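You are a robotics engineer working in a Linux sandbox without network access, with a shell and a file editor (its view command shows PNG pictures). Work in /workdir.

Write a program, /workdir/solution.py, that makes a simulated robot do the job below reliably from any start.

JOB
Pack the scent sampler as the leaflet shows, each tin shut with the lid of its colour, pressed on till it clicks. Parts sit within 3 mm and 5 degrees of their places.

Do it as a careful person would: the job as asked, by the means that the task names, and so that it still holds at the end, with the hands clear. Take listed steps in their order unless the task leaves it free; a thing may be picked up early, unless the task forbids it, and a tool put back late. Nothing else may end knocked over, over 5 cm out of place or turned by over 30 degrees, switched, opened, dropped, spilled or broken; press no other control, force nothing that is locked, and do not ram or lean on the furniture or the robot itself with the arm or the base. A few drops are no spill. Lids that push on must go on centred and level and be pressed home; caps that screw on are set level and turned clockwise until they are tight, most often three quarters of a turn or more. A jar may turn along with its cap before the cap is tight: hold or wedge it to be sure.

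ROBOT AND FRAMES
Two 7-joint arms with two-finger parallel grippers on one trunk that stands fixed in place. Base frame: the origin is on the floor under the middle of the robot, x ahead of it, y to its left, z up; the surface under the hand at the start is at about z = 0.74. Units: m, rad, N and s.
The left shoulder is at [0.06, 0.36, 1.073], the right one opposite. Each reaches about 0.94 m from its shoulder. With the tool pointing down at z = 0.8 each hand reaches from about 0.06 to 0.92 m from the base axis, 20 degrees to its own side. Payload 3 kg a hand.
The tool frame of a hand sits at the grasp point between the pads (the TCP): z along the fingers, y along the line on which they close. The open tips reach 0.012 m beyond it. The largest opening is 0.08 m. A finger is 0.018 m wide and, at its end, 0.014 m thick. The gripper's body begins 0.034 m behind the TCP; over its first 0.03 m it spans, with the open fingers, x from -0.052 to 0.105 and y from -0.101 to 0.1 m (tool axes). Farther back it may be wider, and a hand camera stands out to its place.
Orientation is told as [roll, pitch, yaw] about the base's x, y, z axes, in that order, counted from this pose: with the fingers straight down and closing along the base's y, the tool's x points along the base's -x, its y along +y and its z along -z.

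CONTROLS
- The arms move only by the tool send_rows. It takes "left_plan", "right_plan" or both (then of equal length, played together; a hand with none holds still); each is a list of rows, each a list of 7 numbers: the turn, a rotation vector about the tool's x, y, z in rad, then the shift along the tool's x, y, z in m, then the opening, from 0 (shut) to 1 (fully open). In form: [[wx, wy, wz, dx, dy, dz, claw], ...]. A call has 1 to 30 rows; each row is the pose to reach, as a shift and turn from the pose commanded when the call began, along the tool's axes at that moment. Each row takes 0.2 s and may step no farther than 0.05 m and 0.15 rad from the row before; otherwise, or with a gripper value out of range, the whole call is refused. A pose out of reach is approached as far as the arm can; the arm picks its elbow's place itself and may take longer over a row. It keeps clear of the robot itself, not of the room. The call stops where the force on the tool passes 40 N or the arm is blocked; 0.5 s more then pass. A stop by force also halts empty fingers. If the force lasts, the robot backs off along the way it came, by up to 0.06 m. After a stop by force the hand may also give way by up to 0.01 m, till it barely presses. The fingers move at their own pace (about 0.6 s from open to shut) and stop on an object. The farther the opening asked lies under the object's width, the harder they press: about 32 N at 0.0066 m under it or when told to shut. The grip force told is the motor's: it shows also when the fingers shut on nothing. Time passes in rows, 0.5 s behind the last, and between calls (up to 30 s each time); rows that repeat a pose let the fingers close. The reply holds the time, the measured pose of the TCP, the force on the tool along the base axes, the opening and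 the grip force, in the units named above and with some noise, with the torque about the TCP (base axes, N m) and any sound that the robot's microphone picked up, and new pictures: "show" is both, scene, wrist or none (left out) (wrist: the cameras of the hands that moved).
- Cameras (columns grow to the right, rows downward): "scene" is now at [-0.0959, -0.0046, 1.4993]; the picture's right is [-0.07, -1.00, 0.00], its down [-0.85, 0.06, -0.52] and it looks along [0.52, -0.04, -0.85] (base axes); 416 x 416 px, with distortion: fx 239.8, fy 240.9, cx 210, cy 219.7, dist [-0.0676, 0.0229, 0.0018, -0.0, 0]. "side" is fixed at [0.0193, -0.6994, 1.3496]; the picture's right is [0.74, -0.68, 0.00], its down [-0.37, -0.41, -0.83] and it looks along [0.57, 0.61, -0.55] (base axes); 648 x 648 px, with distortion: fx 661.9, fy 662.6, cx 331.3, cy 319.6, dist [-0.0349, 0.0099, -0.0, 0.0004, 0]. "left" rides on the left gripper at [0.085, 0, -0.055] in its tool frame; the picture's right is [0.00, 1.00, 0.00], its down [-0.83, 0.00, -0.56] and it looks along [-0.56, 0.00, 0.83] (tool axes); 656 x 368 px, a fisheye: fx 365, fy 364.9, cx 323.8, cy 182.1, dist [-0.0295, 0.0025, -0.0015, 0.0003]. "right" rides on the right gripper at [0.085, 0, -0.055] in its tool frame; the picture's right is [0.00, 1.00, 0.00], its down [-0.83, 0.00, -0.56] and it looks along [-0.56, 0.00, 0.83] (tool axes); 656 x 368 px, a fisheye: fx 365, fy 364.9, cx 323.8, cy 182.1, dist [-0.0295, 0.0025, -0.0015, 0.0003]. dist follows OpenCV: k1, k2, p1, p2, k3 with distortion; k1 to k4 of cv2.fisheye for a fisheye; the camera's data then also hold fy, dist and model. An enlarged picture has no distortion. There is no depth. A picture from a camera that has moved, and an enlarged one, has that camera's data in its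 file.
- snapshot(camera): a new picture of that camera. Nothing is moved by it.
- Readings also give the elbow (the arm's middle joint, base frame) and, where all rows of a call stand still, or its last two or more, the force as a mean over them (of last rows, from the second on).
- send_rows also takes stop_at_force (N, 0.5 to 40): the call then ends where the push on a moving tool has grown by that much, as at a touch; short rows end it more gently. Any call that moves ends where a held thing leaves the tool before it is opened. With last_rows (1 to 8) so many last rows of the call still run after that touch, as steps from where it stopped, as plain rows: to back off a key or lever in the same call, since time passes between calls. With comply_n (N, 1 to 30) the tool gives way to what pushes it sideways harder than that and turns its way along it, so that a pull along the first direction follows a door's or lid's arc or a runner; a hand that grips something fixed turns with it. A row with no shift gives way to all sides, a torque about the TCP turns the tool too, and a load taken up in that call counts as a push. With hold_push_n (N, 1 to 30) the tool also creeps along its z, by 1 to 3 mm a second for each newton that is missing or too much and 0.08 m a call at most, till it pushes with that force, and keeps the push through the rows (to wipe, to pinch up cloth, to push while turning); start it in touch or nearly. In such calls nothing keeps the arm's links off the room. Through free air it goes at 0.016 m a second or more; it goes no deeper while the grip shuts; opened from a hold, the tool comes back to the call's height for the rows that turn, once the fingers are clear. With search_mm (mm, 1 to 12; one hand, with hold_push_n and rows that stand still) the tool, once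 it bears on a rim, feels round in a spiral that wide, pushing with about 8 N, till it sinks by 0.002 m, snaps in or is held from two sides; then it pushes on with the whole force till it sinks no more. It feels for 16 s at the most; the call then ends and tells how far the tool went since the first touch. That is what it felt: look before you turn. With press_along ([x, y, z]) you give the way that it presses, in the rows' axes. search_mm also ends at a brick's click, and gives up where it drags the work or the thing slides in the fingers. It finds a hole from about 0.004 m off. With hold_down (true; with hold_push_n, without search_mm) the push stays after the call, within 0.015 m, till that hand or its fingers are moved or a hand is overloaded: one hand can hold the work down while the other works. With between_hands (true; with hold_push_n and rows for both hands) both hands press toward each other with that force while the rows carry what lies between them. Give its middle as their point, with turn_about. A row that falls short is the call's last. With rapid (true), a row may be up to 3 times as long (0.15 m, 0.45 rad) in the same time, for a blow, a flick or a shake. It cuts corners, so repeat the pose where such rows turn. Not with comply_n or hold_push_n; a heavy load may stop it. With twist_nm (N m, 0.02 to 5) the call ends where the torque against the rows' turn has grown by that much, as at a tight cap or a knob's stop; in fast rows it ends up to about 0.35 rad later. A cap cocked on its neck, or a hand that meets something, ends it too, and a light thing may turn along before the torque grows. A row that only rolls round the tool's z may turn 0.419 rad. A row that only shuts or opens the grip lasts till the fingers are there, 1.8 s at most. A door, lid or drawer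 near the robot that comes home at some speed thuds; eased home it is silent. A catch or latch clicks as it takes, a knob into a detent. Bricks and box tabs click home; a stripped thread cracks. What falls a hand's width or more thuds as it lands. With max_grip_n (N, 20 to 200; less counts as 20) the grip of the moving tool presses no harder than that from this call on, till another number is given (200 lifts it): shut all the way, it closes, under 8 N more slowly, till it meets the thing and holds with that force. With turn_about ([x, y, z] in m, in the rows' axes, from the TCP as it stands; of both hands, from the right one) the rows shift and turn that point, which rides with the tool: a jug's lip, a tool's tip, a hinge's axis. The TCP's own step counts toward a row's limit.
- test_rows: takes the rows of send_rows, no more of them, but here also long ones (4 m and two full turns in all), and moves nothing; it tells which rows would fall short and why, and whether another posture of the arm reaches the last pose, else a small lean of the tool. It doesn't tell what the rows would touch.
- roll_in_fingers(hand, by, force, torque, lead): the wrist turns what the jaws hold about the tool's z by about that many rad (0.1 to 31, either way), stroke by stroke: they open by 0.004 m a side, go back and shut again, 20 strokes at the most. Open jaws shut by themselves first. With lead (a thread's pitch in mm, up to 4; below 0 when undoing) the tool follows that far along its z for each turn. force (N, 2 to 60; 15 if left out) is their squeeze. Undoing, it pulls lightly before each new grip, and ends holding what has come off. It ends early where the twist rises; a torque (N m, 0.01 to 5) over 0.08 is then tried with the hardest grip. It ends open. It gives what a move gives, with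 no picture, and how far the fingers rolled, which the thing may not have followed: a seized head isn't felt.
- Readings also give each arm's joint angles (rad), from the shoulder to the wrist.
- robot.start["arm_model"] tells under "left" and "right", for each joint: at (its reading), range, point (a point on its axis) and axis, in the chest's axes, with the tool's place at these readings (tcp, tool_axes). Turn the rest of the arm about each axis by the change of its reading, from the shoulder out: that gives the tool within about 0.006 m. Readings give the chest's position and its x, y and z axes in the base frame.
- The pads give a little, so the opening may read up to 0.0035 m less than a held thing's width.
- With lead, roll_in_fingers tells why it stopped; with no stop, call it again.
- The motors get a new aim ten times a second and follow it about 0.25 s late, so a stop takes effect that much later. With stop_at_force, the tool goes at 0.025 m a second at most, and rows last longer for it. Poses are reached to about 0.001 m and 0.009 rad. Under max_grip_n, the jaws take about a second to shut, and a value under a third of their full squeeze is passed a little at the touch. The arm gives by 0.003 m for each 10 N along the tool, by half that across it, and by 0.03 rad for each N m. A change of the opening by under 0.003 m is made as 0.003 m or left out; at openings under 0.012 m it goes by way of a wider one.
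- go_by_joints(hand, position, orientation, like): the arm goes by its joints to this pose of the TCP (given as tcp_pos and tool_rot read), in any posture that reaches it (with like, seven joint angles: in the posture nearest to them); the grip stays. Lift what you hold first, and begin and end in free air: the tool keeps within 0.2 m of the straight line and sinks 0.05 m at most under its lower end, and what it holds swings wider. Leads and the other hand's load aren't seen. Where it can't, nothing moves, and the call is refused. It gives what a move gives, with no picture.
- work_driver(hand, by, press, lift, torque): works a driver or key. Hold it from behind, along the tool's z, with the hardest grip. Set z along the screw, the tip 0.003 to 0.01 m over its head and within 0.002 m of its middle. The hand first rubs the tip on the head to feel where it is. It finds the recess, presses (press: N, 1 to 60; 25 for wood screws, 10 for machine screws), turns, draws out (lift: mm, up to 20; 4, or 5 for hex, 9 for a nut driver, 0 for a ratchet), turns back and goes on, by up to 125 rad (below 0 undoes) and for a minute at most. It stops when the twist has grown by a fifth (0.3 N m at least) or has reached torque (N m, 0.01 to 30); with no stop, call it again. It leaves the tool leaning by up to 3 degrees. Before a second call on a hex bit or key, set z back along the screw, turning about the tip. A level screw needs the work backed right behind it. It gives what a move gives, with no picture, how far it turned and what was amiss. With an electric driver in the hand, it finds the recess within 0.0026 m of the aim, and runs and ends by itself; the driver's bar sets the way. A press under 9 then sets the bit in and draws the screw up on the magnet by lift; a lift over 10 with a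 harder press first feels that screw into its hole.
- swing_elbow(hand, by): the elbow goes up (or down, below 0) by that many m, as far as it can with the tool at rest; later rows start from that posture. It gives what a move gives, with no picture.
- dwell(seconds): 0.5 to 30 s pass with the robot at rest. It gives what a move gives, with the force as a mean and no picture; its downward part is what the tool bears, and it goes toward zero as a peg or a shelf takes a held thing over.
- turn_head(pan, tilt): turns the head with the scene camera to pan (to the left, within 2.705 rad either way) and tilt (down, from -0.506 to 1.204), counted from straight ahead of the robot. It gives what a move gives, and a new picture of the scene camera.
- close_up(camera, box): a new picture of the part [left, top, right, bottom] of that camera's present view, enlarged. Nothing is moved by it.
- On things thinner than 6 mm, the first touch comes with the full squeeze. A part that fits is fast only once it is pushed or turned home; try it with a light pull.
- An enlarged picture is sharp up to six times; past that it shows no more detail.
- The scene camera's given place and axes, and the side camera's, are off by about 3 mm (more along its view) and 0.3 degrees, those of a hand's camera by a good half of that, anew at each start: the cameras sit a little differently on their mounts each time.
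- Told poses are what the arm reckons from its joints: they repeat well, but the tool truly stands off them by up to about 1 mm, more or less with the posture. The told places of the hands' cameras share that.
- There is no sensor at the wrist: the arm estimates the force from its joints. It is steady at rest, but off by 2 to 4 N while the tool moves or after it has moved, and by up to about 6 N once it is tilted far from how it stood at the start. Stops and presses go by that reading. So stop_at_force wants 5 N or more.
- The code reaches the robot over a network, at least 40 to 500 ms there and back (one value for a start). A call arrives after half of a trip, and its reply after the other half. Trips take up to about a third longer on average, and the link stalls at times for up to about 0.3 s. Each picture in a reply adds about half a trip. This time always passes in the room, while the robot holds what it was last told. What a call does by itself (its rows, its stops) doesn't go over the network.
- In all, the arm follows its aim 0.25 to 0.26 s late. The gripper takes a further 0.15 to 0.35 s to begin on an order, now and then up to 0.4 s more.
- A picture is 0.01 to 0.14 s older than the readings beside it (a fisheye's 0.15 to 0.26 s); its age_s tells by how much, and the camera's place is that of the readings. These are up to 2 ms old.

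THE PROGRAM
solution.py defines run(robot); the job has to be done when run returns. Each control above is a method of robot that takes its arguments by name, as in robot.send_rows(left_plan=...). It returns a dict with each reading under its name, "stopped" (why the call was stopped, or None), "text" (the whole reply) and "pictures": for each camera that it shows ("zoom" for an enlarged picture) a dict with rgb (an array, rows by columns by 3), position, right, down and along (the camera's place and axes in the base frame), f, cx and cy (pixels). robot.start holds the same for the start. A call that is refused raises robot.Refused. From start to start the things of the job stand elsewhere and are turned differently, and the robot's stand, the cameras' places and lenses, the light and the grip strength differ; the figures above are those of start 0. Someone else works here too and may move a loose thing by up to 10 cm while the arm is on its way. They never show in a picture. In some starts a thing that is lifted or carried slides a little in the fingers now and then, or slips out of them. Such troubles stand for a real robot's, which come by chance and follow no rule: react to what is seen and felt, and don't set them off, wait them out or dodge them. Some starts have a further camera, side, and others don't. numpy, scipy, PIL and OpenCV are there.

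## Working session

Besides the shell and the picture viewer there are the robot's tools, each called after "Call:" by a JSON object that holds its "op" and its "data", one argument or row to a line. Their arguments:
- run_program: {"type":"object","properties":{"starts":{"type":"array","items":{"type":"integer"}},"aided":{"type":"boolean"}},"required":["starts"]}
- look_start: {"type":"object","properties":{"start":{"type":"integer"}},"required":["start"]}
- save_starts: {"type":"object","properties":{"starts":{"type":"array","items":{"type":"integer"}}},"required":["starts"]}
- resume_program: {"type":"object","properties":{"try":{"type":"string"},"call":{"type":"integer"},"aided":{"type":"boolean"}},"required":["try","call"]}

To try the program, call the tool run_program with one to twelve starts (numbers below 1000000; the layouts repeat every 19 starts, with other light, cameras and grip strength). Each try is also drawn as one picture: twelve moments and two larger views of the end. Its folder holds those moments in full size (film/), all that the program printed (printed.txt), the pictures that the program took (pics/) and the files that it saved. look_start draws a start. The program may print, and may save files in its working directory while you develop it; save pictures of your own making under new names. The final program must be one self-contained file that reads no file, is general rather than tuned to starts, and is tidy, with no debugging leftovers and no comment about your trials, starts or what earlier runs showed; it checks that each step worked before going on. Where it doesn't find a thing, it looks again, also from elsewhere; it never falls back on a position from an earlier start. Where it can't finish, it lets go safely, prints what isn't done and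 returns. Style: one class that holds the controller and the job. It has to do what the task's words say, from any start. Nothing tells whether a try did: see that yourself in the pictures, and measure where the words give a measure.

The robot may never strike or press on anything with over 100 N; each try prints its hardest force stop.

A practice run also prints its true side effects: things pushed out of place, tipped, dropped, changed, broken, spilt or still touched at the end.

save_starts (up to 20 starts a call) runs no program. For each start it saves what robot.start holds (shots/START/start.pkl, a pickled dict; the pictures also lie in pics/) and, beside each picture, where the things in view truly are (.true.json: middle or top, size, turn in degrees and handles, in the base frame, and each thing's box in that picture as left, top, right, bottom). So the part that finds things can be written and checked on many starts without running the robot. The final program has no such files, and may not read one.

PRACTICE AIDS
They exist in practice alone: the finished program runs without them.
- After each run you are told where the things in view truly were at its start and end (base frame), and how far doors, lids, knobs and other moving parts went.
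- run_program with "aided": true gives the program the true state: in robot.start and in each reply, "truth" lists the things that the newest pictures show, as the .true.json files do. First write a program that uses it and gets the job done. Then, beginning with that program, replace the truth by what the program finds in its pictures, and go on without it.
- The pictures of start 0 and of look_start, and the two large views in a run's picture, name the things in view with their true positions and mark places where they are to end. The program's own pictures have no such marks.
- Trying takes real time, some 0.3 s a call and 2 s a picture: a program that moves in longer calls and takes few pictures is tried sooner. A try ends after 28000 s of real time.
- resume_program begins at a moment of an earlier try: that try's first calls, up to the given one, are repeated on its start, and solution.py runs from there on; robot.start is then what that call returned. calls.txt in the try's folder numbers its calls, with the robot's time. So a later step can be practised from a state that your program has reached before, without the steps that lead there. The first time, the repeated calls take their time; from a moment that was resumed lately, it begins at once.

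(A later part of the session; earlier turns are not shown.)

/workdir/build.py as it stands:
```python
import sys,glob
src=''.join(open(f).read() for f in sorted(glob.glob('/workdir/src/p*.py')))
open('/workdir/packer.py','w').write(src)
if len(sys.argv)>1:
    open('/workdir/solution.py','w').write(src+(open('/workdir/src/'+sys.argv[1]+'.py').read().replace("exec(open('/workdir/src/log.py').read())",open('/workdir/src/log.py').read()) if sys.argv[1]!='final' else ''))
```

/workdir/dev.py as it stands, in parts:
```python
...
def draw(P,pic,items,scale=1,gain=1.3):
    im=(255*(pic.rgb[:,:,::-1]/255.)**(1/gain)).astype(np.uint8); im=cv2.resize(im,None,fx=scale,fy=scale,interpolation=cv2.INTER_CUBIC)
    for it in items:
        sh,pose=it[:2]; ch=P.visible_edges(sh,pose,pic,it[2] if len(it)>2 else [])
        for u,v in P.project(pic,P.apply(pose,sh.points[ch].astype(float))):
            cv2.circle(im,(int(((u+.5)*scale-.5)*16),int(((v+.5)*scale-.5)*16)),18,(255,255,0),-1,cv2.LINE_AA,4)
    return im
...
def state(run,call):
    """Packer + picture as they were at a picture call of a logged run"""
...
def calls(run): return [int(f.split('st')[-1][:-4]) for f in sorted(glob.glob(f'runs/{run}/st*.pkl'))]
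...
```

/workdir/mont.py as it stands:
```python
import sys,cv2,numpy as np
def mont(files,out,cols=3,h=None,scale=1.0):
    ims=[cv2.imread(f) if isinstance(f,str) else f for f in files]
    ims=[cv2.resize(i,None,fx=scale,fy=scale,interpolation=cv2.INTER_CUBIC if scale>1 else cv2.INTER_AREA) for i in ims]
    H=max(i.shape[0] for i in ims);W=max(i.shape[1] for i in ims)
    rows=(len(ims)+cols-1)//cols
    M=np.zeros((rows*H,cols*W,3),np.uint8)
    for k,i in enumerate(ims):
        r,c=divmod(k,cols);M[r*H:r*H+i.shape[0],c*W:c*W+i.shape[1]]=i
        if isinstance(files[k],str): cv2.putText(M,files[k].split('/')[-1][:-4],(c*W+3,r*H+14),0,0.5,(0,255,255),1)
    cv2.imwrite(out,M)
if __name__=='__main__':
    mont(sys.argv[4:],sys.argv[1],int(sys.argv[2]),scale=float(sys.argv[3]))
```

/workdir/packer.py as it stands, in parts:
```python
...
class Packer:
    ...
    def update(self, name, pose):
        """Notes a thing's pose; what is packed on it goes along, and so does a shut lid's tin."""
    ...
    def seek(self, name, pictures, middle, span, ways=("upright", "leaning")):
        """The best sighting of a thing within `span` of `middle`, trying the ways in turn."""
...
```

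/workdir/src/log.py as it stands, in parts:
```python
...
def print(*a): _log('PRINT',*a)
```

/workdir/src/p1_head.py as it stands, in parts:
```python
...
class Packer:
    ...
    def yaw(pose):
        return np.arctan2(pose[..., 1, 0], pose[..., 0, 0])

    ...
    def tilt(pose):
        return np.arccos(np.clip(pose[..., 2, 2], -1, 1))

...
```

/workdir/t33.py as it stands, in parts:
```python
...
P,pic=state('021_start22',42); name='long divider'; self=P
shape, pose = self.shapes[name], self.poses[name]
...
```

```bash
cd /workdir && sed -n 401,779p src/p6_job.py
```

```text
        """Passes the held thing to the other hand, high above the table."""
        name, giver, taker = self.held, self.holder, move.second.hand
        if taker in self.astir:
            self.park(taker)
        self.move(taker, gap=move.second.width + 0.016)
        self.travel(giver, self.shifted(self.aims[giver], MEETING_POINT - self.aims[giver][:3, 3]), settle=False)
        self.swing(giver, move.meeting @ self.grasp, twist=True)
        self.weigh_up([self.zoom(giver, self.outline_of(name))])
        self.swing(taker, self.poses[name] @ move.second.grasp @ self.frame(-STAND_OFF * UP), twist=True)
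        for distance in (STAND_OFF, 0.04):
            self.carry(taker, self.poses[name] @ move.second.grasp @ self.frame(-distance * UP), rests=1)
            self.weigh_up([self.zoom(taker, self.outline_of(name))], taker)
        self.close_on(name, move.second, -0.03 * self.tool(taker)[:3, 2])
        self.withdraw(giver)

    def weigh_up(self, pictures, taker=None):
        """Measures how the held thing sits in the fingers.

        The pictures of a `taker`, who is about to take it over, tell where it is for that hand.
        """
        name, tool = self.held, self.tool(self.holder)
        shape, axes = self.shapes[name], self.tool(taker or self.holder)[:3, :3]
        swing = min(0.25, 0.01 / shape.radius)
        spin = 0.008 if shape.period else 1e-6
        doubts = np.array([[1.5 * MM, 0.7 * MM, 0.3 * MM, 0.002, 0.003, spin],
                           [6 * MM, MM, 6 * MM, 0.01, swing, spin]])
        if name == "cover":
            doubts[1, 4:] = 0.03
        if taker:
            doubts[:, :3], doubts[:, 3:] = np.array([[2, 2, 0.7], [5, 5, 1]]) * MM, 0.01
        elif shape.slides and len(pictures) > 1:
            doubts[0] = [3 * MM, 0.7 * MM, 3 * MM, 0.002, 0.03, spin]
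        elif shape.slides:
            doubts[1, 2:] = doubts[0, 2:]
        sighting = self.refit(name, self.poses[name], pictures, *doubts, axes=axes)
        if sighting.score < shape.sure - 0.1:
            raise Trouble(f"the {name} cannot be made out in the fingers")
        sunk = self.poses[name][2, 3] - sighting.pose[2, 3]
        self.poses[name] = self.shifted(sighting.pose, UP * sunk * (abs(sunk) < 2.5 * MM and not taker))
        self.grasp = np.linalg.inv(self.poses[name]) @ tool

    def side_view(self):
        """The other hand's picture of a held divider over the case, whose ends its own cannot see."""
        name, middle = self.held, self.place_of(self.held)
        hand = OTHER[self.holder]
        if hand not in self.astir:
            self.look_at(middle - 0.03 * UP, 0.28, subject=name)
        picture = self.zoom(hand, np.vstack([self.outline_of(name), self.outline_of("case")]))
        self.register(picture)
        return picture

    def align(self, seat):
        """Brings the held thing over its place, `seat` in the frame of what it goes on.

        Returns the tool pose that puts it there.
        """
        hand, name = self.holder, self.held
        base = PLAN[name][0]
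        for _ in range(5):
            tool = self.poses[base] @ seat @ self.grasp
            if not self.solve(hand, tool[None])[1][0]:
                break
            over = self.shifted(tool, UP * self.shapes[name].looking)
            self.travel(hand, over)
            pictures = [self.glance(hand), self.zoom(hand, np.vstack(
                [self.outline_of(name), self.apply(self.poses[base] @ seat, self.shapes[name].corners)]))]
            if not self.shapes[name].slides:
                self.weigh_up(pictures[1:])
            if not (self.follow_case(pictures) and (base == "case" or self.follow(base, pictures))):
                self.find_case_again()
                continue
            if self.shapes[name].slides:
                pictures.append(self.side_view())
                self.weigh_up(pictures[1:])
                if self.is_upside_down(name, pictures[2:]):
                    raise Trouble(f"the {name} is upside down")
            tool = self.poses[base] @ seat @ self.grasp
            if self.clearance(tool[None], self.hand_points(self.width), [name])[0] < -1.5 * MM:
                raise Trouble(f"the fingers hold the {name} where they would be in the way")
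            if (np.linalg.norm(tool[:2, 3] - over[:2, 3]) < 5 * MM
                    and np.linalg.norm(self.turn_between(tool, over)) < 0.05):
                return tool
        raise Trouble(f"the {name} cannot be lined up with its place")

    def follow_case(self, pictures):
        """Measures the case in pictures from one place. Returns whether it is there."""
        return self.follow("case", pictures, 0.4)

    def register(self, picture, reach=2 * MM):
        """Corrects the camera's place in a picture, by about `reach`, from where the case shows.

        Returns whether the case showed well enough for that.
        """
        known = self.poses["case"]
        sighting = self.refit("case", known, [picture], [reach, reach, MM, 0.002, 0.002, 0.004],
                              np.array([2 * reach, 2 * reach, MM, 0.002, 0.002, 0.004]))
        good = sighting.score > 0.4 and sighting.count > 60
        if good:
            self.displace(picture, known @ np.linalg.inv(sighting.pose))
        return good

    def reconcile(self, name, pictures):
        """Shifts pictures, no farther than an arm's place may be off, to agree on a thing.

        Each picture by itself tells whether a slat rests on the board or on its stand.
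        """
        shape, pose = self.shapes[name], self.settled(name, self.poses[name])
        lowest = self.apply(pose, shape.corners)[:, 2].min()
        floors = {lowest, BOARD_TOP, shape.floor} if shape.slides else {lowest}
        fits = max(([self.refit(name, self.shifted(pose, UP * (floor - lowest)), [picture],
                                *self.level_doubts(name, 4 * MM, 5 * MM), good=0.9 * shape.slides)
                     for picture in pictures] for floor in floors),
                   key=lambda fits: sum(fit.score * fit.count for fit in fits) / sum(fit.count + 1 for fit in fits))
        steps = [np.mean([other.pose - fit.pose for other in fits], 0)[:3, 3] for fit in fits]
        for picture, step in zip(pictures, steps):
            picture.position = picture.position + step / max(1, np.linalg.norm(step) / (1.8 * MM))
        if shape.slides and min(fit.score for fit in fits) > 0.7:
            self.poses[name] = self.shifted(fits[0].pose, steps[0])

    def find_case_again(self):
        """Finds the case from higher up, with a thing still in hand."""
        hand = self.holder
        self.carry(hand, self.shifted(self.aims[hand], UP * max(0.02, 0.93 - self.aims[hand][2, 3])), rests=1)
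        pictures = [self.glance(hand), self.zoom(hand, self.outline_of("case"))]
        sighting = self.seek("case", pictures, self.place_of("case")[:2], 0.13, ["upright"])
        if sighting.score < self.shapes["case"].sure - 0.05:
            raise Trouble("the case is not where it was")
        self.update("case", sighting.pose)

    def set_down(self, tool):
        """Lowers the held thing till it rests, near `tool`. Returns how far short it stopped."""
        hand, hover = self.holder, self.shifted(tool, UP * self.shapes[self.held].hover)
        if self.aims[hand][2, 3] < hover[2, 3] or not self.carry(
                hand, self.shifted(tool, UP * (self.aims[hand][2, 3] - tool[2, 3] - 0.01)), hover, touch=8, rests=1):
            aim = self.nudged(self.aims[hand], (tool - self.tool(hand))[:3, 3],
                              self.turn_between(self.tool(hand), tool), np.zeros(3))
            self.carry(hand, self.shifted(aim, UP * (self.aims[hand][2, 3] - aim[2, 3] - 2 * MM)),
                       self.shifted(aim, -2.5 * MM * UP), touch=6, pace=3 * MM)
        return self.tool(hand)[2, 3] - tool[2, 3]

    def release(self, room):
        """Opens the fingers and draws them up."""
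        hand, self.holder, self.held = self.holder, None, None
        self.move(hand, gap=self.opening(self.width, room))
        self.carry(hand, self.shifted(self.aims[hand], UP * 0.045), pace=0.015)

    def transfer(self, name):
        """Moves a thing to its place, or a step nearer."""
        move = self.route(name)
        if not move:
            return self.drag(name)
        seat = np.linalg.inv(self.poses[PLAN[name][0]]) @ move.end
        way = self.grip(name, move.first)
        self.carry(self.holder, self.shifted(self.aims[self.holder], way * 0.012), pace=0.008)
        if move.second:
            self.hand_over(move)
        if move.final:
            self.insert(seat)
            self.release(move.room)
        else:
            self.lay_down(move.end, move.room)

    def lay_down(self, end, room):
        """Leaves the held thing at the pose `end` on the board."""
        name = self.held
        self.travel(self.holder, self.shifted(end @ self.grasp, UP * 0.04))
        if self.tilt(end) < 0.05:
            with suppress(Trouble):
                self.weigh_up([self.zoom(self.holder, self.outline_of(name))])
        self.set_down(end @ self.grasp)
        self.release(room)
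        self.update(name, end)

    def insert(self, seat):
        """Sets the held thing into its place.

        If it catches, an oblong thing is tried a little to each side, and all is measured afresh.
        """
        name, shape = self.held, self.shapes[self.held]
        for _ in range(3):
            tool = self.align(seat)
            for offset in SIDE_STEPS if shape.period else SIDE_STEPS[:1]:
                short = self.set_down(self.shifted(tool, self.poses[name][:3, :2] @ offset * MM))
                if short < shape.proud:
                    return
                self.carry(self.holder, self.shifted(self.aims[self.holder], UP * 7 * MM), pace=4 * MM)
                if abs(short - WALL_HEIGHT) > 4 * MM:
                    break
        raise Trouble(f"the {name} does not go into its place")

    def fingertips(self, name, tops, shift=np.zeros(3)):
        """A hand and a tool pose that put the shut fingers on one of the `tops`, or None.

        They have room to move on by `shift` from there.
        """
        turns = self.frame(turn=(np.arange(12)[:, None] * np.pi / 6 + self.yaw(self.poses[name])) * UP)
        tools = np.concatenate([self.frame(top) @ turns @ hold.grasp for top in tops
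                                for hold in self.holds((0, 0, 0), 0, LEANS, 12, 9)])
        for share in np.linspace(0, 1, 2 + int(np.linalg.norm(shift) / 0.02)):
            moved = self.shifted(tools, shift * share)
            tools = tools[(self.clearance(moved, self.hand.body_skin) > 0.004) & (self.clearance(
                self.shifted(moved, 2 * MM * UP), self.hand_points(0)[::2], [name]) > MM)]
            if not len(tools):
                return None
        costs = np.array([np.maximum(self.awkwardness(hand, tools), self.awkwardness(hand, self.shifted(tools, shift)))
                          + (hand != self.working)
                          + 0.3 * np.arccos(np.clip(tools[:, :3, 0] @ self.aims[hand][:3, 0], -1, 1))
                          for hand in HANDS])
        which, best = np.unravel_index(np.argmin(costs), costs.shape)
        return (HANDS[which], tools[best]) if np.isfinite(costs[which, best]) else None

    def touch(self, hand, tool):
        """Sets the shut fingers down on something, at about this pose."""
        self.travel(hand, self.shifted(tool, UP * 0.025), 0.0, settle=False)
        self.clicks = 0
        self.carry(hand, self.shifted(tool, -0.004 * UP), touch=6, pace=3 * MM)

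    def drag(self, name):
        """Slides a thing that no hand can grip into the open, with the shut fingers on it."""
        shape, pose = self.shapes[name], self.poses[name]
        middles = self.place_of(name) + np.outer([0, -0.3, 0.3, -0.6, 0.6], pose[:3, 0]) * shape.radius
        cloud = self.apply(pose, self.skin(shape.solids, 3 * MM))
        tops = [(*middle[:2], cloud[np.linalg.norm((cloud - middle)[:, :2], axis=1) < 0.01, 2].max())
                for middle in middles[:5 if shape.slides else 1]]
        angles = self.yaw(pose) + np.arange(8) * np.pi / 4
        ways = np.column_stack([np.cos(angles), np.sin(angles), 0 * angles])
        for distance in (0.012, 0.025, 0.05, 0.08, 0.12):
            for shift in distance * ways[np.argsort(ways @ (pose[:3, 3] - MEETING_POINT))]:
                path = self.frame(np.outer(np.linspace(0, 1.1, 7), shift) + 2 * MM * UP) @ pose
                rooms = self.clearance(path, shape.skin, [name], -np.inf)
                end = self.shifted(pose, shift * 0.8)
                plan = (rooms.min() > min(0, rooms[0]) - MM
                        and any(np.isfinite(self.options(hand, name, end).cost).any() for hand in HANDS)
                        and self.fingertips(name, tops, shift))
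                if plan:
                    hand, tool = plan
                    self.touch(hand, tool)
                    self.move(hand, self.shifted(self.aims[hand], shift), pace=5 * MM, hold_push_n=5,
                              press_along=(-tool[2, :3]).tolist())
                    self.update(name, self.shifted(pose, shift))
                    return self.carry(hand, self.shifted(self.aims[hand], 0.05 * UP), pace=0.015)
        raise Trouble(f"no hand can get at the {name}")

    def press(self, name):
        """Presses a lid home with the shut fingers, harder and harder till it clicks."""
        top = self.apply(self.poses[name], np.array([[0, 0, self.shapes[name].height]]))[0]
        plan = self.fingertips(name, [top])
        if not plan:
            raise Trouble(f"no hand can press on the {name}")
        hand, tool = plan
        inward = self.unit((self.shoulders[hand] - top) * [1, 1, 0])
        way = self.unit(PRESS_SLANT * inward - UP)
        self.touch(hand, tool)
        for force in (18, 26, 30):
            if not self.clicks:
                self.move(hand, rests=8, hold_push_n=force, press_along=(way @ tool[:3, :3]).tolist())
        if not self.clicks:
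            self.carry(hand, self.shifted(self.aims[hand], 3 * MM * way), touch=6, pace=MM)
        eased = self.shifted(self.aims[hand], -0.012 * way)
        self.move(hand, eased, pace=3 * MM)
        self.move(hand, self.shifted(eased, UP * 0.06), gap=WIDEST_GAP, rests=1)
        if not self.clicks:
            raise Trouble(f"the {name} did not click")

    def centre_tin(self, lid):
        """Slides a shut tin by its lid to the middle of its cell."""
        picks = [self.options(hand, lid, self.poses[lid]) for hand in HANDS]
        move = self.best_move(lid, picks, picks, [0])
        if not np.isfinite(move.cost):
            raise Trouble(f"no hand can get at the {lid}")
        way = (self.goal(PLAN[lid][0]) - self.poses[lid])[:3, 3] * [1, 1, 0]
        self.grip(lid, move.first)
        self.carry(self.holder, self.shifted(self.aims[self.holder], way), touch=8, pace=MM, rests=1)
        self.release(move.room)

    def let_go(self):
        """Puts down what is held, on a free spot or where it came from, and parks the hands."""
        for hand in sorted(self.astir - {self.holder}):
            self.withdraw(hand)
        hand, name, self.working = self.holder, self.held, None
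        if name:
            end = self.resting_place(name, hand, self.grasp, self.width, [np.eye(4), self.source])
            self.lay_down(self.source if end is None else end, 0.004)
            self.withdraw(hand)

    # ------------------------------------------------------------------ the job

    def misfit(self, name):
        """How far a thing lies from its place: sideways, in height and in angle."""
        shape = self.shapes[name]
        offset = np.linalg.inv(self.goal(name)) @ self.poses[name]
        turn = self.wrap(self.yaw(offset), shape.period or 2 * np.pi) * bool(shape.period or name in self.labelled)
        return np.linalg.norm(offset[:2, 3]), abs(offset[2, 3]), max(abs(turn), self.tilt(offset))

    def is_near_place(self, name):
        return name in PLAN and self.misfit(name)[0] < 0.03

    def is_in_place(self, name):
        sideways, height, angle = self.misfit(name)
        return sideways < self.shapes[name].play and height < 3 * MM and angle < 0.05

    def advance(self, name):
        """Looks at a part and does the next thing it needs. Returns whether it needed nothing."""
        pictures = self.locate(name)
        for other in sorted(self.lost):
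            with suppress(Trouble):
                self.look_round(other)
        if name.endswith("lid") and name in self.packed:
            if self.is_in_place(PLAN[name][0]):
                return True
            self.centre_tin(name)
        elif name.endswith("tin") and name not in self.labelled:
            if self.tilt(self.poses[name]) < 0.12 and self.poses[name][2, 3] < BOARD_TOP + 4 * MM:
                self.read_label(name, pictures)
            self.transfer(name)
        elif not self.is_in_place(name):
            self.transfer(name)
        elif name.endswith("lid"):
            self.press(name)
            self.packed.add(name)
        else:
            self.packed.add(name)
            self.shapes["case"] = self.case_shape(self.packed & set(DIVIDERS))
            return True
        return False

    def install(self, name):
        """Brings one part to its place and makes sure of it, starting afresh after any trouble."""
        self.setbacks = 0
        for _ in range(14):
            try:
                if self.advance(name):
                    return
            except (Trouble, self.robot.Refused) as trouble:
                print(f"Trying again: {trouble}")
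                self.setbacks += 1
                self.rest()
        raise Trouble(f"the {name} could not be put in its place")

    def inspect(self):
        """Looks over what stands in the case, and puts right whatever has shifted since it went in."""
        pictures = self.locate("case")
        for name in [name for name in PLAN if name.endswith(("lid", "pot", "bell"))]:
            if not (self.follow(name, pictures) and self.is_in_place(self.riders(name)[-1])):
                self.install(name)

    def rest(self):
        """Lets go and parks the hands, with a few attempts if that is hindered."""
        for _ in range(3):
            with suppress(Trouble, self.robot.Refused):
                return self.let_go()

    def pack(self):
        for hand in HANDS:
            self.calibrate(hand)
        self.survey(["leaflet", "case", *PLAN])
        rack = [self.poses[name] for name in DIVIDERS]
        self.poses["stand"] = self.frame(np.mean(rack, 0)[:3, 3] * [1, 1, 0] + UP * BOARD_TOP,
                                         UP * self.yaw(rack[0]))
        self.board_outline = ConvexHull(np.vstack(
            [self.outline_of(name) if name in ("stand", "case") else self.place_of(name)[None]
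             for name, pose in self.poses.items() if name != "leaflet" and self.tilt(pose) < 0.03])[:, :2]).equations
        for name in PLAN:
            if name == "cover":
                with suppress(Trouble):
                    self.inspect()
            self.install(name)

    def work(self):
        try:
            self.pack()
        except (Trouble, self.robot.Refused) as trouble:
            print(f"Stopped: {trouble}. Not done: "
                  + ", ".join(name for name in PLAN if name not in self.packed))
        self.rest()


def run(robot):
    Packer(robot).work()
```

```bash
cd /workdir && cat t6.py && cat t41.py && cat sm.py && cat src/log.py && ls runs | tail -30
```

```text
from dev import *
import sys,time,packer
NM={'case':'sampler case','cover':'case cover','first short divider':'short divider','second short divider':'short divider','leaflet':'sampler leaflet'}
for run in sys.argv[1:]:
    k=0 if run<'016' else 2
    cs=calls(run)[k:k+4]; pics=[state(run,c)[1] for c in cs]; P,_=state(run,cs[-1]); P.poses={}; P.lost=set(['leaflet','case',*packer.PLAN]); out=[]
    t=time.time()
    for n in ['leaflet','case',*packer.PLAN]:
        r=P.seek(n,pics,*(((0.85,-0.1),(0.25,0.35)) if n=='leaflet' else packer.WORKING_AREA),['upright']+['leaning']*(n in packer.PLAN)); e=''
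        if r.score>P.shapes[n].sure:
            P.update(n,r.pose); P.lost.discard(n)
            if NM.get(n,n) in P.T: e=min(np.linalg.norm((P.place_of(n)-u['centre'])[:2]) for u in P.T[NM.get(n,n)]); e='/%.1f'%(e*1000)+('t%.0f'%np.degrees(P.tilt(r.pose)) if P.tilt(r.pose)>0.01 else '')
        out.append('%s %.0f%s'%(n[:2]+n.split()[-1][0],r.score*100,e))
    print(run,' '.join(out),'%.0fs'%(time.time()-t),flush=True)
"""t41.py PART runs: in-case measure benchmark"""
from dev import *
import sys,time
NM={'case':'sampler case','cover':'case cover','first short divider':'short divider','second short divider':'short divider'}
def pairs(pat):
    for run in sorted(glob.glob('runs/'+pat)):
        run=run[5:]; L=[l.split() for l in open(f'runs/{run}/log.txt')]; cs=calls(run); n=None; seen=set()
        for a in L:
            if a[1]=='install': n=' '.join(a[2:])
            if a[1]=='is_in_place' and int(a[0]) in cs and int(a[0]) not in seen:
                seen.add(int(a[0])); i=cs.index(int(a[0])); yield run,n,cs[i-1],cs[i]
def tr(P,n):
    c=P.place_of(n); return min(P.T[NM.get(n,n)],key=lambda t:np.linalg.norm(c-t['centre']))
np.set_printoptions(precision=1,suppress=True); E={}; t0=time.time()
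for run,n,c1,c2 in [p for pat in sys.argv[2:] for p in pairs(pat)][int(sys.argv[1])::2]:
    _,p1=state(run,c1); P,p2=state(run,c2); ps=[p1,p2]; a=[p.position.copy() for p in ps]
    ok=P.measure(n,ps)
    e=((P.place_of(n)-P.poses['case'][:3,3])-(tr(P,n)['centre']-tpose(tr(P,'case'))[:3,3]))*1000
    E.setdefault(n.split()[-1],[]).append(e)
    if not ok or np.linalg.norm(e[:2])>1.6 or P.tilt(P.poses[n])>0.03: print(run,n,c1,c2,ok,e,'t%.0f/%d'%(np.degrees(P.tilt(P.poses[n])),tr(P,n)['tilt']),[(p.position-q)*1000 for p,q in zip(ps,a)],flush=True)
for k,v in E.items(): v=np.array(v); print(k,len(v),'mean',v.mean(0),'rms',np.sqrt((v**2).mean(0)))
print(time.time()-t0)
"""sm.py run... : compact summary of logs; final errors from truth"""
import sys,re,glob
for pat in sys.argv[1:]:
  for run in sorted(glob.glob('runs/'+pat)):
    out=[]
    for l in open(run+'/log.txt'):
        w=l.split(); c,k=w[0],w[1]
        if k=='install' : out.append('| %s %s'%(c,w[2][:2]+w[-1][0]))
        elif k=='set_down': out.append('%.0f'%float(w[4]))
        elif k=='hand_over': pass
        elif k=='is_in_place' and w[2]=='False': out.append('NOT'+re.sub(r'\s+',' ',' '.join(w[3:])))
        elif k=='route': out.append(w[2][0].upper()+'>'*('>' in w[2])+'-stage'*('final=False' in l))
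        elif k in('look_round','centre_tin','level_slat','find_case_again','hand_over','drag') or k=='survey' and c!='2': out.append('%s@%s'%(k,c))
        elif k=='PRINT': out.append('[%s %s]'%(c,' '.join(w[4 if w[2]=='Trying' else 2:])[:60]))
        elif k in('DROP','SHORT'): out.append(k+'@'+c)
        elif k=='seek' and int(c)>15 and 'err' in l and float(re.findall(r' s([\d.]+) ',l)[0])>.5: out.append('<%s%s %s>'%(w[2][:2],re.findall(r' s0?([\d.]+) ',l)[0],re.findall(r' (t[\d]+)',l)[0]+'/'+w[-1]))
        elif k=='!!': out.append('!!%s %s'%(c,' '.join(w[3:])[8:70]))
        elif k=='call' and 'heard' in l: out.append(re.findall(r"heard: ([^']*)",l)[0])
        elif k=='work': out.append(' '.join(w[1:]))
    print(run[5:],' '.join(out))


def _hook():
    import functools, pickle, time
    f=open('log.txt','w',buffering=1); depth=[0]; T={}; calls=[0]
    np.set_printoptions(precision=1,suppress=True,linewidth=200)
    import builtins
    def log(*a): builtins.print('%3d'%calls[0]+' '*depth[0],*a,file=f)
    NM={'case':'sampler case','cover':'case cover','first short divider':'short divider','second short divider':'short divider','leaflet':'sampler leaflet'}
    def err(P,name,pose):
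        ts=T.get(NM.get(name,name)); c=P.apply(pose,P.shapes[name].centre[None])[0]
        s='%s y%.1f t%.1f'%(c*1000,np.degrees(P.yaw(pose)),np.degrees(P.tilt(pose)))
        if ts:
            t=min(ts,key=lambda t:np.linalg.norm(c-t['centre']))
            s+=' |err %s y%.0f t%d'%((c-t['centre'])*1000,P.wrap(np.degrees(P.yaw(pose))-t['yaw'],np.degrees(P.shapes[name].period or 2*np.pi)),t['tilt'])
        return s
    def wrap(name,before=None,after=None):
        old=getattr(Packer,name)
        @functools.wraps(old)
        def new(P,*a,**k):
            if before: log(name,before(P,*a,**k)); depth[0]+=1
            try: r=old(P,*a,**k)
            except Exception as e:
                if before and not getattr(e,'seen',0): log('!!',name,repr(e)[:200]); e.seen=1
                raise
            finally:
                if before: depth[0]-=1
            if after:
                s=after(P,r,*a,**k)
                if s: log(name,s)
            return r
        setattr(Packer,name,new)
    def called(P,r,control,**k):
        calls[0]+=1; new={}
        for t in r.get('truth') or []: new.setdefault(t['name'],[]).append(t)
        T.update(new)
        if control in('snapshot','close_up'):
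            pickle.dump(dict(handled=P.handled,poses=P.poses,shifts=P.camera_errors,T=T,held=P.held,holder=P.holder,width=P.width,astir=P.astir,lost=P.lost,board=P.board_outline,labelled=P.labelled,cam=k.get('camera'),working=P.working,grasp=P.grasp,packed=P.packed,readings={a:v for a,v in P.readings.items() if a.startswith(('left_','right_'))},pic={k:{a:b for a,b in v.items() if a!='rgb'} for k,v in r['pictures'].items()}),open('st%03d.pkl'%calls[0],'wb'))
            return
        ex=[l for l in r['text'].split('\n') if not l.startswith(('t:','left','right','chest','head','stopped'))]
        if (r.get('stopped') and 'as was asked' not in r['stopped']) or ex or 'hold_push_n' in k:
            h=k.get('hand') or ('left' if 'left_plan' in k else 'right'); return '%s %s F%s %s'%((r.get('stopped') or '').replace('the force on the tool changed by as much as was asked','F').split('; the commanded')[0][:150],np.array(r[h+'_tcp_pos'])*1000,np.array(r[h+'_ft_force']),ex)
    wrap('call',None,called)
    wrap('is_upside_down',None,lambda P,r,n,ps:'%s %s'%(r,np.array([np.mean([P.notch_votes(n,p,o*MM) for p in ps]) for o in range(-6,7,2)])) if n in DIVIDERS else r and 'True')
    wrap('measure',None,lambda P,r,n,ps:'%s %s'%(n,r))
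    oldmove=Packer.move
    def move(P,hand,*poses,**k):
        try: return oldmove(P,hand,*poses,**k)
        except Shortfall:
            st=np.linalg.inv(P.aims[hand])@poses[-1]
            try: tx=P.robot.test_rows(**{hand+'_plan':[[*Rotation.from_matrix(st[:3,:3]).as_rotvec(),*st[:3,3],1.0]]})['text']
            except Exception as e: tx=repr(e)
            log('SHORT',hand,P.tool(hand)[:3,3]*1000,'to',poses[-1][:3,3]*1000,np.round(P.joints(hand),1),tx[:300].replace('\n',' ')); calls[0]+=1; raise
    Packer.move=move
    first=lambda P,*a,**k:a[0] if a else ''
    for n in('install','look_round','survey','calibrate','press','centre_tin','let_go','find_case_again',): wrap(n,first)
    wrap('hand_over',lambda P,m:'%s'%(m.second.hand)); wrap('swing',None,lambda P,r,h,*a,**k:'%s %s %s'%(h,np.round(P.joints(h),1),P.tool(h)[:3,3]*1000))
    for n in('turn_over','bring_case_nearer','inspect','drag'):
        if hasattr(Packer,n): wrap(n,first)
    wrap('calibrate',None,lambda P,r,h:'%s'%(P.camera_errors[h][:3,3]*1000))
    wrap('refit',None,lambda P,r,n,*a,**k:'%s e%.2f p%.2f n%d %s'%(n,r.edges,r.paint,r.count,err(P,n,r.pose)))
    wrap('seek',None,lambda P,r,n,*a,**k:'%s s%.2f %s'%(n,r.score,err(P,n,r.pose) if r.score else ''))
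    wrap('read_label',None,lambda P,r,n,*a:'%s %s'%(n in P.labelled,err(P,n,P.poses[n])))
    def tl(P,t): return '%s lean %.0f yaw %.0f'%(t[:3,3]*1000,180-np.degrees(P.tilt(t)),np.degrees(P.yaw(t@TOOL_DOWN)))
    wrap('route',None,lambda P,r,n:r and '%s%s final=%s cost %.1f pick %s drop %s room %.1f %.1f'%(r.first.hand,'>'*bool(r.second),r.final,r.cost,tl(P,P.poses[n]@r.first.grasp),tl(P,r.end@(r.second or r.first).grasp),r.first.room*1000,r.room*1000))
    wrap('set_down',None,lambda P,r,t:'short by %.1f off %s turn %s'%(r*1000,(P.tool(P.holder)-t)[:2,3]*1000,np.degrees(P.turn_between(t,P.tool(P.holder)))))
    wrap('close_on',None,lambda P,r,n,m,s:'gap %.1f'%(P.gap(m.hand)*1000))

    wrap('is_in_place',None,lambda P,r,n:'%s %s'%(r,np.array(P.misfit(n))*1000) if P.misfit(n)[0]<0.03 else None)
    def end(P,r):
        pickle.dump(dict(poses=P.poses,packed=P.packed),open('end.pkl','wb')); return 't %.0f cpu %.0f'%(P.readings['t'],time.process_time())
    wrap('work',None,end)
    return log,wrap,T
_log,_wrap,_T=_hook()
def print(*a): _log('PRINT',*a)
018_start29
019_start27
019_start28
019_start29
020_start19
020_start20
021_start19
021_start21
021_start22
021_start25
022_start38
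022_start39
022_start43
022_start44
023_start19
023_start21
023_start22
023_start25
024_start46
024_start47
024_start48
024_start49
024_start50
024_start57
025_start51
025_start52
025_start53
025_start54
025_start55
025_start56
```

```bash
cd /workdir && export OMP_NUM_THREADS=1 OPENBLAS_NUM_THREADS=1 && python build.py && (python t6.py 025_start51 025_start52 025_start53 025_start54 025_start55 025_start56 > /tmp/a.txt 2>&1 & python t6.py 024_start46 024_start47 024_start48 024_start49 024_start50 024_start57 > /tmp/b.txt 2>&1; wait; cat /tmp/a.txt /tmp/b.txt)
```

```text
025_start51 lel 77 cac 69/0.9 lod 92/6.1 fid 89/1.8 sed 78/5.4t10 put 69/0.7 ort 72/0.9t31 grt 69/0.6 pit 72/0.7 pul 80/0.4 orl 76/1.0 grl 80/0.2 pil 81/1.1 map 89/0.8 snb 74/1.3 coc 74/1.8 76s
025_start52 lel 80 cac 70/1.4 lod 81/0.9 fid 75/0.9 sed 72/1.0 put 72/1.8 ort 79/1.5 grt 70/1.2 pit 81/1.2 pul 80/1.5 orl 86/1.2 grl 84/1.7 pil 84/1.7 map 81/2.0 snb 69/0.5 coc 71/0.5 62s
025_start53 lel 63 cac 68/4.2 lod 73/0.9 fid 75/7.6 sed 73/0.9 put 58/4.2t23 ort 79/3.9 grt 73/3.1 pit 66/3.6 pul 61/11.3 orl 70/1.6 grl 68/4.6 pil 85/1.7 map 74/3.7 snb 71/1.9 coc 63/1.5 55s
025_start54 lel 77 cac 76/1.7 lod 88/6.5 fid 86/1.5 sed 69/4.0 put 70/1.8 ort 79/1.9 grt 74/2.0 pit 76/1.6 pul 80/2.0 orl 82/1.3 grl 86/2.8 pil 86/1.6 map 76/1.3 snb 70/2.1 coc 62/1.4 56s
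025_start55 lel 75 cac 72/1.2 lod 78/1.3 fid 89/2.8 sed 72/1.4 put 68/0.3t19 ort 79/1.8t22 grt 75/1.2 pit 79/0.1 pul 83/1.3 orl 83/1.3 grl 81/1.1 pil 86/1.6 map 86/0.6 snb 77/1.2 coc 74/0.9 59s
025_start56 lel 80 cac 66/1.1 lod 77/0.1 fid 82/0.2 sed 69/0.8 put 69/0.9 ort 77/1.1 grt 71/1.5 pit 74/1.5 pul 79/1.3 orl 85/0.8 grl 83/1.5 pil 83/0.9 map 86/0.8 snb 72/0.6 coc 68/0.5 61s
024_start46 lel 74 cac 69/2.3 lod 92/1.8 fid 85/1.9 sed 71/294.1 put 71/1.6 ort 75/1.6 grt 63/2.0 pit 75/1.8 pul 77/3.1 orl 77/2.1 grl 79/2.1 pil 82/3.0 map 78/1.1 snb 71/3.2 coc 41/3.7 70s
024_start47 lel 76 cac 73/1.3 lod 72/3.0 fid 83/9.2 sed 84/1.5 put 72/0.4 ort 81/1.1 grt 71/0.4 pit 80/1.1 pul 84/1.2 orl 84/0.9 grl 85/1.2 pil 84/0.8 map 90/1.3 snb 78/1.0 coc 75/0.9 62s
024_start48 lel 76 cac 68/3.1 lod 68/2.1 fid 68/2.5 sed 72/2.8t9 put 74/3.7 ort 78/3.1 grt 74/2.7 pit 76/2.7 pul 80/2.3 orl 81/1.9 grl 81/2.2 pil 80/2.2 map 86/2.6 snb 74/3.9 coc 48/2.9 69s
024_start49 lel 70 cac 74/1.9 lod 76/2.0 fid 77/1.9 sed 75/2.1 put 74/1.1 ort 80/1.3 grt 75/1.2 pit 79/1.2 pul 86/2.2 orl 89/2.1 grl 86/2.2 pil 83/1.3 map 84/1.3 snb 77/1.4 coc 72/2.7 57s
024_start50 lel 71 cac 72/2.2 lod 74/0.6 fid 80/1.6 sed 71/1.5 put 69/1.9 ort 78/1.6 grt 69/1.7 pit 78/1.3 pul 83/2.5 orl 83/2.0 grl 87/1.8 pil 81/2.1 map 88/1.4 snb 72/2.5 coc 81/1.1 61s
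024_start57 lel 77/1.8 cac 72/1.2 lod 90/1.3 fid 88/1.9 sed 68/0.5 put 69/2.1 ort 78/2.3 grt 70/2.2 pit 76/1.9 pul 79/1.3 orl 76/1.2 grl 82/1.8 pil 79/0.9 map 81/3.9 snb 73/1.8 coc 74/1.5 54s
```

```bash
cd /workdir && for r in 025_start51 025_start53 025_start55 024_start46; do echo == $r; grep -m17 ' seek ' runs/$r/log.txt | cut -c1-150; done
```

```text
== 025_start51
 11  seek leaflet s0.77 [861.2 -99.2 872.8] y-91.0 t0.0
 11  seek case s0.69 [ 591.3 -176.8  767. ] y72.2 t0.0 |err [-0.7  0.2  0. ] y0 t0
 11  seek long divider s0.92 [ 490.9 -409.9  769. ] y89.6 t0.0 |err [-1.1 -5.9  0. ] y1 t0
 11  seek first short divider s0.92 [ 450.2 -407.   763. ] y89.3 t0.0 |err [-1.8 -3.  -6. ] y0 t0
 11  seek second short divider s0.67 [ 413.4 -399.5  787.8] y91.6 t12.1 |err [ 1.4  4.5 18.8] y3 t0
 11  seek purple tin s0.68 [631.6 123.3 770. ] y-0.5 t0.0 |err [-0.4 -0.7 -0. ] y90 t0
 11  seek orange tin s0.72 [713.6 211.4 767.3] y2.0 t30.8 |err [ 0.6 -0.6  0.3] y-83 t30
 11  seek green tin s0.69 [541.7 124.5 770. ] y-0.0 t0.0 |err [-0.3 -0.5 -0. ] y91 t0
 11  seek pink tin s0.72 [571.8 203.3 770. ] y0.1 t0.0 |err [-0.2 -0.7 -0. ] y72 t0
 11  seek purple lid s0.80 [436.8 130.7 757.2] y0.1 t0.0 |err [-0.2 -0.3  0.2] y91 t0
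 11  seek orange lid s0.76 [411.1 -28.8 757.2] y-1.7 t0.0 |err [-0.9  0.2  0.2] y14 t0
 11  seek green lid s0.81 [437.8 215.8 757.2] y-0.8 t0.0 |err [-0.2 -0.2  0.2] y90 t0
 11  seek pink lid s0.81 [435.9  46.  757.2] y-1.5 t0.0 |err [-1.1 -0.   0.2] y90 t0
 11  seek match pot s0.89 [527.2  -0.9 772. ] y-0.1 t0.0 |err [-0.8  0.1  0. ] y1 t0
 11  seek snuffer bell s0.74 [650.9  53.3 772. ] y-0.5 t0.0 |err [-1.1 -0.7  0. ] y-106 t0
 11  seek cover s0.74 [ 658.5 -465.9  787.5] y13.1 t0.0 |err [-1.5 -0.9  0.5] y0 t0
 13  seek second short divider s0.93 [ 411.6 -404.1  769. ] y89.5 t0.0 |err [-0.4 -0.1  0. ] y0 t0
== 025_start53
 11  seek leaflet s0.64 [ 950.3 -101.2  872.8] y-82.1 t0.0
 11  seek case s0.69 [ 594.8 -129.1  767. ] y171.6 t0.0 |err [-4.2 -0.1  0. ] y-0 t0
 11  seek long divider s0.73 [ 592.3 -361.5  769. ] y89.8 t0.0 |err [-0.7  0.5  0. ] y-0 t0
 11  seek first short divider s0.73 [ 552.6 -362.8  769. ] y89.9 t0.0 |err [-0.4 -0.8  0. ] y-0 t0
 11  seek second short divider s0.67 [ 510.7 -368.6  751. ] y91.2 t0.0 |err [ -2.3  -6.6 -18. ] y1 t0
 11  seek purple tin s0.56 [804.4 265.5 770. ] y-11.3 t23.3 |err [-8.6 -2.5  5. ] y-85 t22
 11  seek orange tin s0.79 [724.3 252.2 770. ] y-0.8 t0.0 |err [-3.7 -0.8 -0. ] y89 t0
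 11  seek green tin s0.73 [634.9 167.7 770. ] y1.3 t0.0 |err [-3.1 -0.3 -0. ] y91 t0
 11  seek pink tin s0.72 [644.4 260.7 770. ] y3.7 t0.0 |err [-3.6 -0.3 -0. ] y3 t0
 11  seek purple lid s0.60 [501.7 181.3 757.5] y11.2 t20.5 |err [-4.3  0.3  0.5] y-168 t0
 11  seek orange lid s0.84 [538.2  14.9 757.2] y0.0 t0.0 |err [-3.8 -0.1  0.2] y69 t0
 11  seek green lid s0.67 [548.5 257.5 757.2] y-1.0 t0.0 |err [-4.5 -0.5  0.2] y-95 t0
 11  seek pink lid s0.85 [534.1  86.7 757.2] y-0.1 t0.0 |err [ 1.1 -1.3  0.2] y90 t0
 11  seek match pot s0.75 [601.3  93.8 772. ] y3.9 t0.0 |err [-3.7 -0.2  0. ] y-73 t0
 11  seek snuffer bell s0.68 [688.1  99.2 772. ] y1.2 t0.0 |err [ 1.1 -1.8  0. ] y178 t0
 11  seek cover s0.63 [ 728.4 -440.4  787.5] y82.6 t0.0 |err [-0.6 -1.4  0.5] y-0 t0
== 025_start55
 11  seek leaflet s0.75 [ 953.4 -119.   884.8] y-102.2 t0.0
 11  seek case s0.73 [664.1 -92.8 767. ] y-90.1 t0.0 |err [-0.9 -0.8  0. ] y-0 t0
 11  seek long divider s0.78 [ 591.7 -361.5  769. ] y89.9 t0.0 |err [-1.3  0.5  0. ] y-0 t0
 11  seek first short divider s0.89 [ 512.3 -364.1  763. ] y90.0 t0.0 |err [-0.7 -2.1 -6. ] y0 t0
 11  seek second short divider s0.72 [ 551.7 -362.5  769. ] y89.7 t0.0 |err [-1.3 -0.5  0. ] y-0 t0
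 11  seek purple tin s0.46 [811.9 168.4 770. ] y-1.0 t0.0 |err [-4.1 -0.6  5. ] y-49 t20
 11  seek orange tin s0.73 [814.4 265.1 762.6] y1.2 t24.7 |err [ 1.4  1.1 -2.4] y-142 t22
 11  seek green tin s0.75 [612.4 109.9 770. ] y-0.3 t0.0 |err [-0.6 -1.1 -0. ] y-155 t0
 11  seek pink tin s0.78 [637.9 253.1 770. ] y1.0 t0.0 |err [-0.1  0.1 -0. ] y91 t0
 11  seek purple lid s0.83 [531.7 172.9 757.2] y0.0 t0.0 |err [-1.3 -0.1  0.2] y90 t0
 11  seek orange lid s0.82 [531.8   2.5 757.2] y0.6 t0.0 |err [-1.2 -0.5  0.2] y91 t0
 11  seek green lid s0.82 [531.9 258.1 757.2] y1.0 t0.0 |err [-1.1  0.1  0.2] y91 t0
 11  seek pink lid s0.86 [497.5  95.4 757.2] y0.9 t0.0 |err [-1.5 -0.6  0.2] y105 t0
 11  seek match pot s0.87 [706.7 134.5 772. ] y0.2 t0.0 |err [-0.3 -0.5  0. ] y171 t0
 11  seek snuffer bell s0.78 [768.8  60.  772. ] y-0.1 t0.0 |err [ 0.8 -1.   0. ] y-19 t0
 11  seek cover s0.74 [ 707.4 -372.7  787.5] y90.0 t0.0 |err [-0.6 -0.7  0.5] y0 t0
 22  seek purple tin s0.71 [816.  169.  763.7] y-7.5 t19.8 |err [ 0.  -0.  -1.3] y-56 t20
== 024_start46
 11  seek leaflet s0.74 [844.8 -96.8 872.8] y-89.1 t0.0
 11  seek case s0.71 [562.9 -92.7 767. ] y-89.9 t0.0 |err [-2.1 -0.7  0. ] y0 t0
 11  seek long divider s0.91 [ 491.5 -365.4  769. ] y89.6 t0.0 |err [-1.5 -3.4  0. ] y-0 t0
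 11  seek first short divider s0.85 [ 451.1 -361.8  769. ] y89.1 t0.0 |err [-1.9  0.2  0. ] y-1 t0
 11  seek second short divider s0.67 [ 409.2 -363.8  763. ] y87.6 t0.0 |err [-3.8 -1.8 -6. ] y-2 t0
 11  seek purple tin s0.71 [654.6 145.2 770. ] y0.9 t0.0 |err [-1.4 -0.8 -0. ] y-103 t0
 11  seek orange tin s0.76 [675.4 258.8 770. ] y0.3 t0.0 |err [-1.6 -0.2 -0. ] y69 t0
 11  seek green tin s0.64 [536.3 167.3 770. ] y1.1 t0.0 |err [-1.7 -0.7 -0. ] y91 t0
 11  seek pink tin s0.76 [536.2 253.  770. ] y0.5 t0.0 |err [-1.8 -0.  -0. ] y91 t0
 11  seek purple lid s0.76 [429.9 173.2 757.2] y0.0 t0.0 |err [-3.1  0.2  0.2] y90 t0
 11  seek orange lid s0.77 [416.4   7.3 757.2] y-0.3 t0.0 |err [-2.6 -0.7  0.2] y30 t0
 11  seek green lid s0.79 [432.9 270.6 757.2] y2.0 t0.0 |err [-2.1 -0.4  0.2] y-75 t0
 11  seek pink lid s0.82 [430.   87.6 757.2] y-0.4 t0.0 |err [-3.  -0.4  0.2] y90 t0
 11  seek match pot s0.70 [555.6  97.3 772. ] y-3.2 t0.0 |err [-3.4  1.3  0. ] y-11 t0
 11  seek snuffer bell s0.72 [624.8  77.4 772. ] y1.0 t0.0 |err [-3.2 -0.6  0. ] y91 t0
 11  seek cover s0.41 [ 666.2 -443.6  787.5] y14.9 t0.0 |err [-3.8  0.4  2.5] y-0 t5
447   seek snuffer bell s0.56 [ 601.4 -100.2  775.9] y1.6 t111.5 |err [-3.6 -1.2  2.9] y-116 t113
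```

```bash
cd /workdir && cat > t43.py <<'E'
from dev import *
import sys,packer
run=sys.argv[1]
cs=calls(run)[2:6]; pics=[state(run,c)[1] for c in cs]; P,_=state(run,cs[-1]); P.poses={}; P.lost=set(['leaflet','case',*packer.PLAN])
for n in ['leaflet','case',*list(packer.PLAN)[:3]]:
    r=P.seek(n,pics,*(((0.85,-0.1),(0.25,0.35)) if n=='leaflet' else packer.WORKING_AREA),['upright']+['leaning']*(n in packer.PLAN))
    P.update(n,r.pose); P.lost.discard(n); print(n,r.score,r.pose[:3,3],np.degrees(P.yaw(r.pose)),np.degrees(P.tilt(r.pose)))
ims=[draw(P,p,[(P.shapes[n],P.poses[n]) for n in list(packer.PLAN)[:3]],1.2) for p in pics]
cv2.imwrite('v/a.png',np.vstack([np.hstack(ims[:2]),np.hstack(ims[2:])]))
E
python t43.py 024_start46
```

```text
leaflet 0.743977924101345 [ 0.74986891 -0.09819724  0.74      ] -89.12423762596725 0.0
case 0.6938803664966248 [ 0.57087717 -0.09278811  0.752     ] -89.88455995627079 0.0
long divider 0.9222257612228164 [ 0.49134309 -0.36126736  0.758     ] 89.6088554203233 0.0
first short divider 0.8468507982220619 [ 0.45108924 -0.3618225   0.758     ] 89.12124858214834 0.0
second short divider 0.7116802698118182 [ 0.49987501 -0.07168374  0.74      ] 88.37536667454228 0.0
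```

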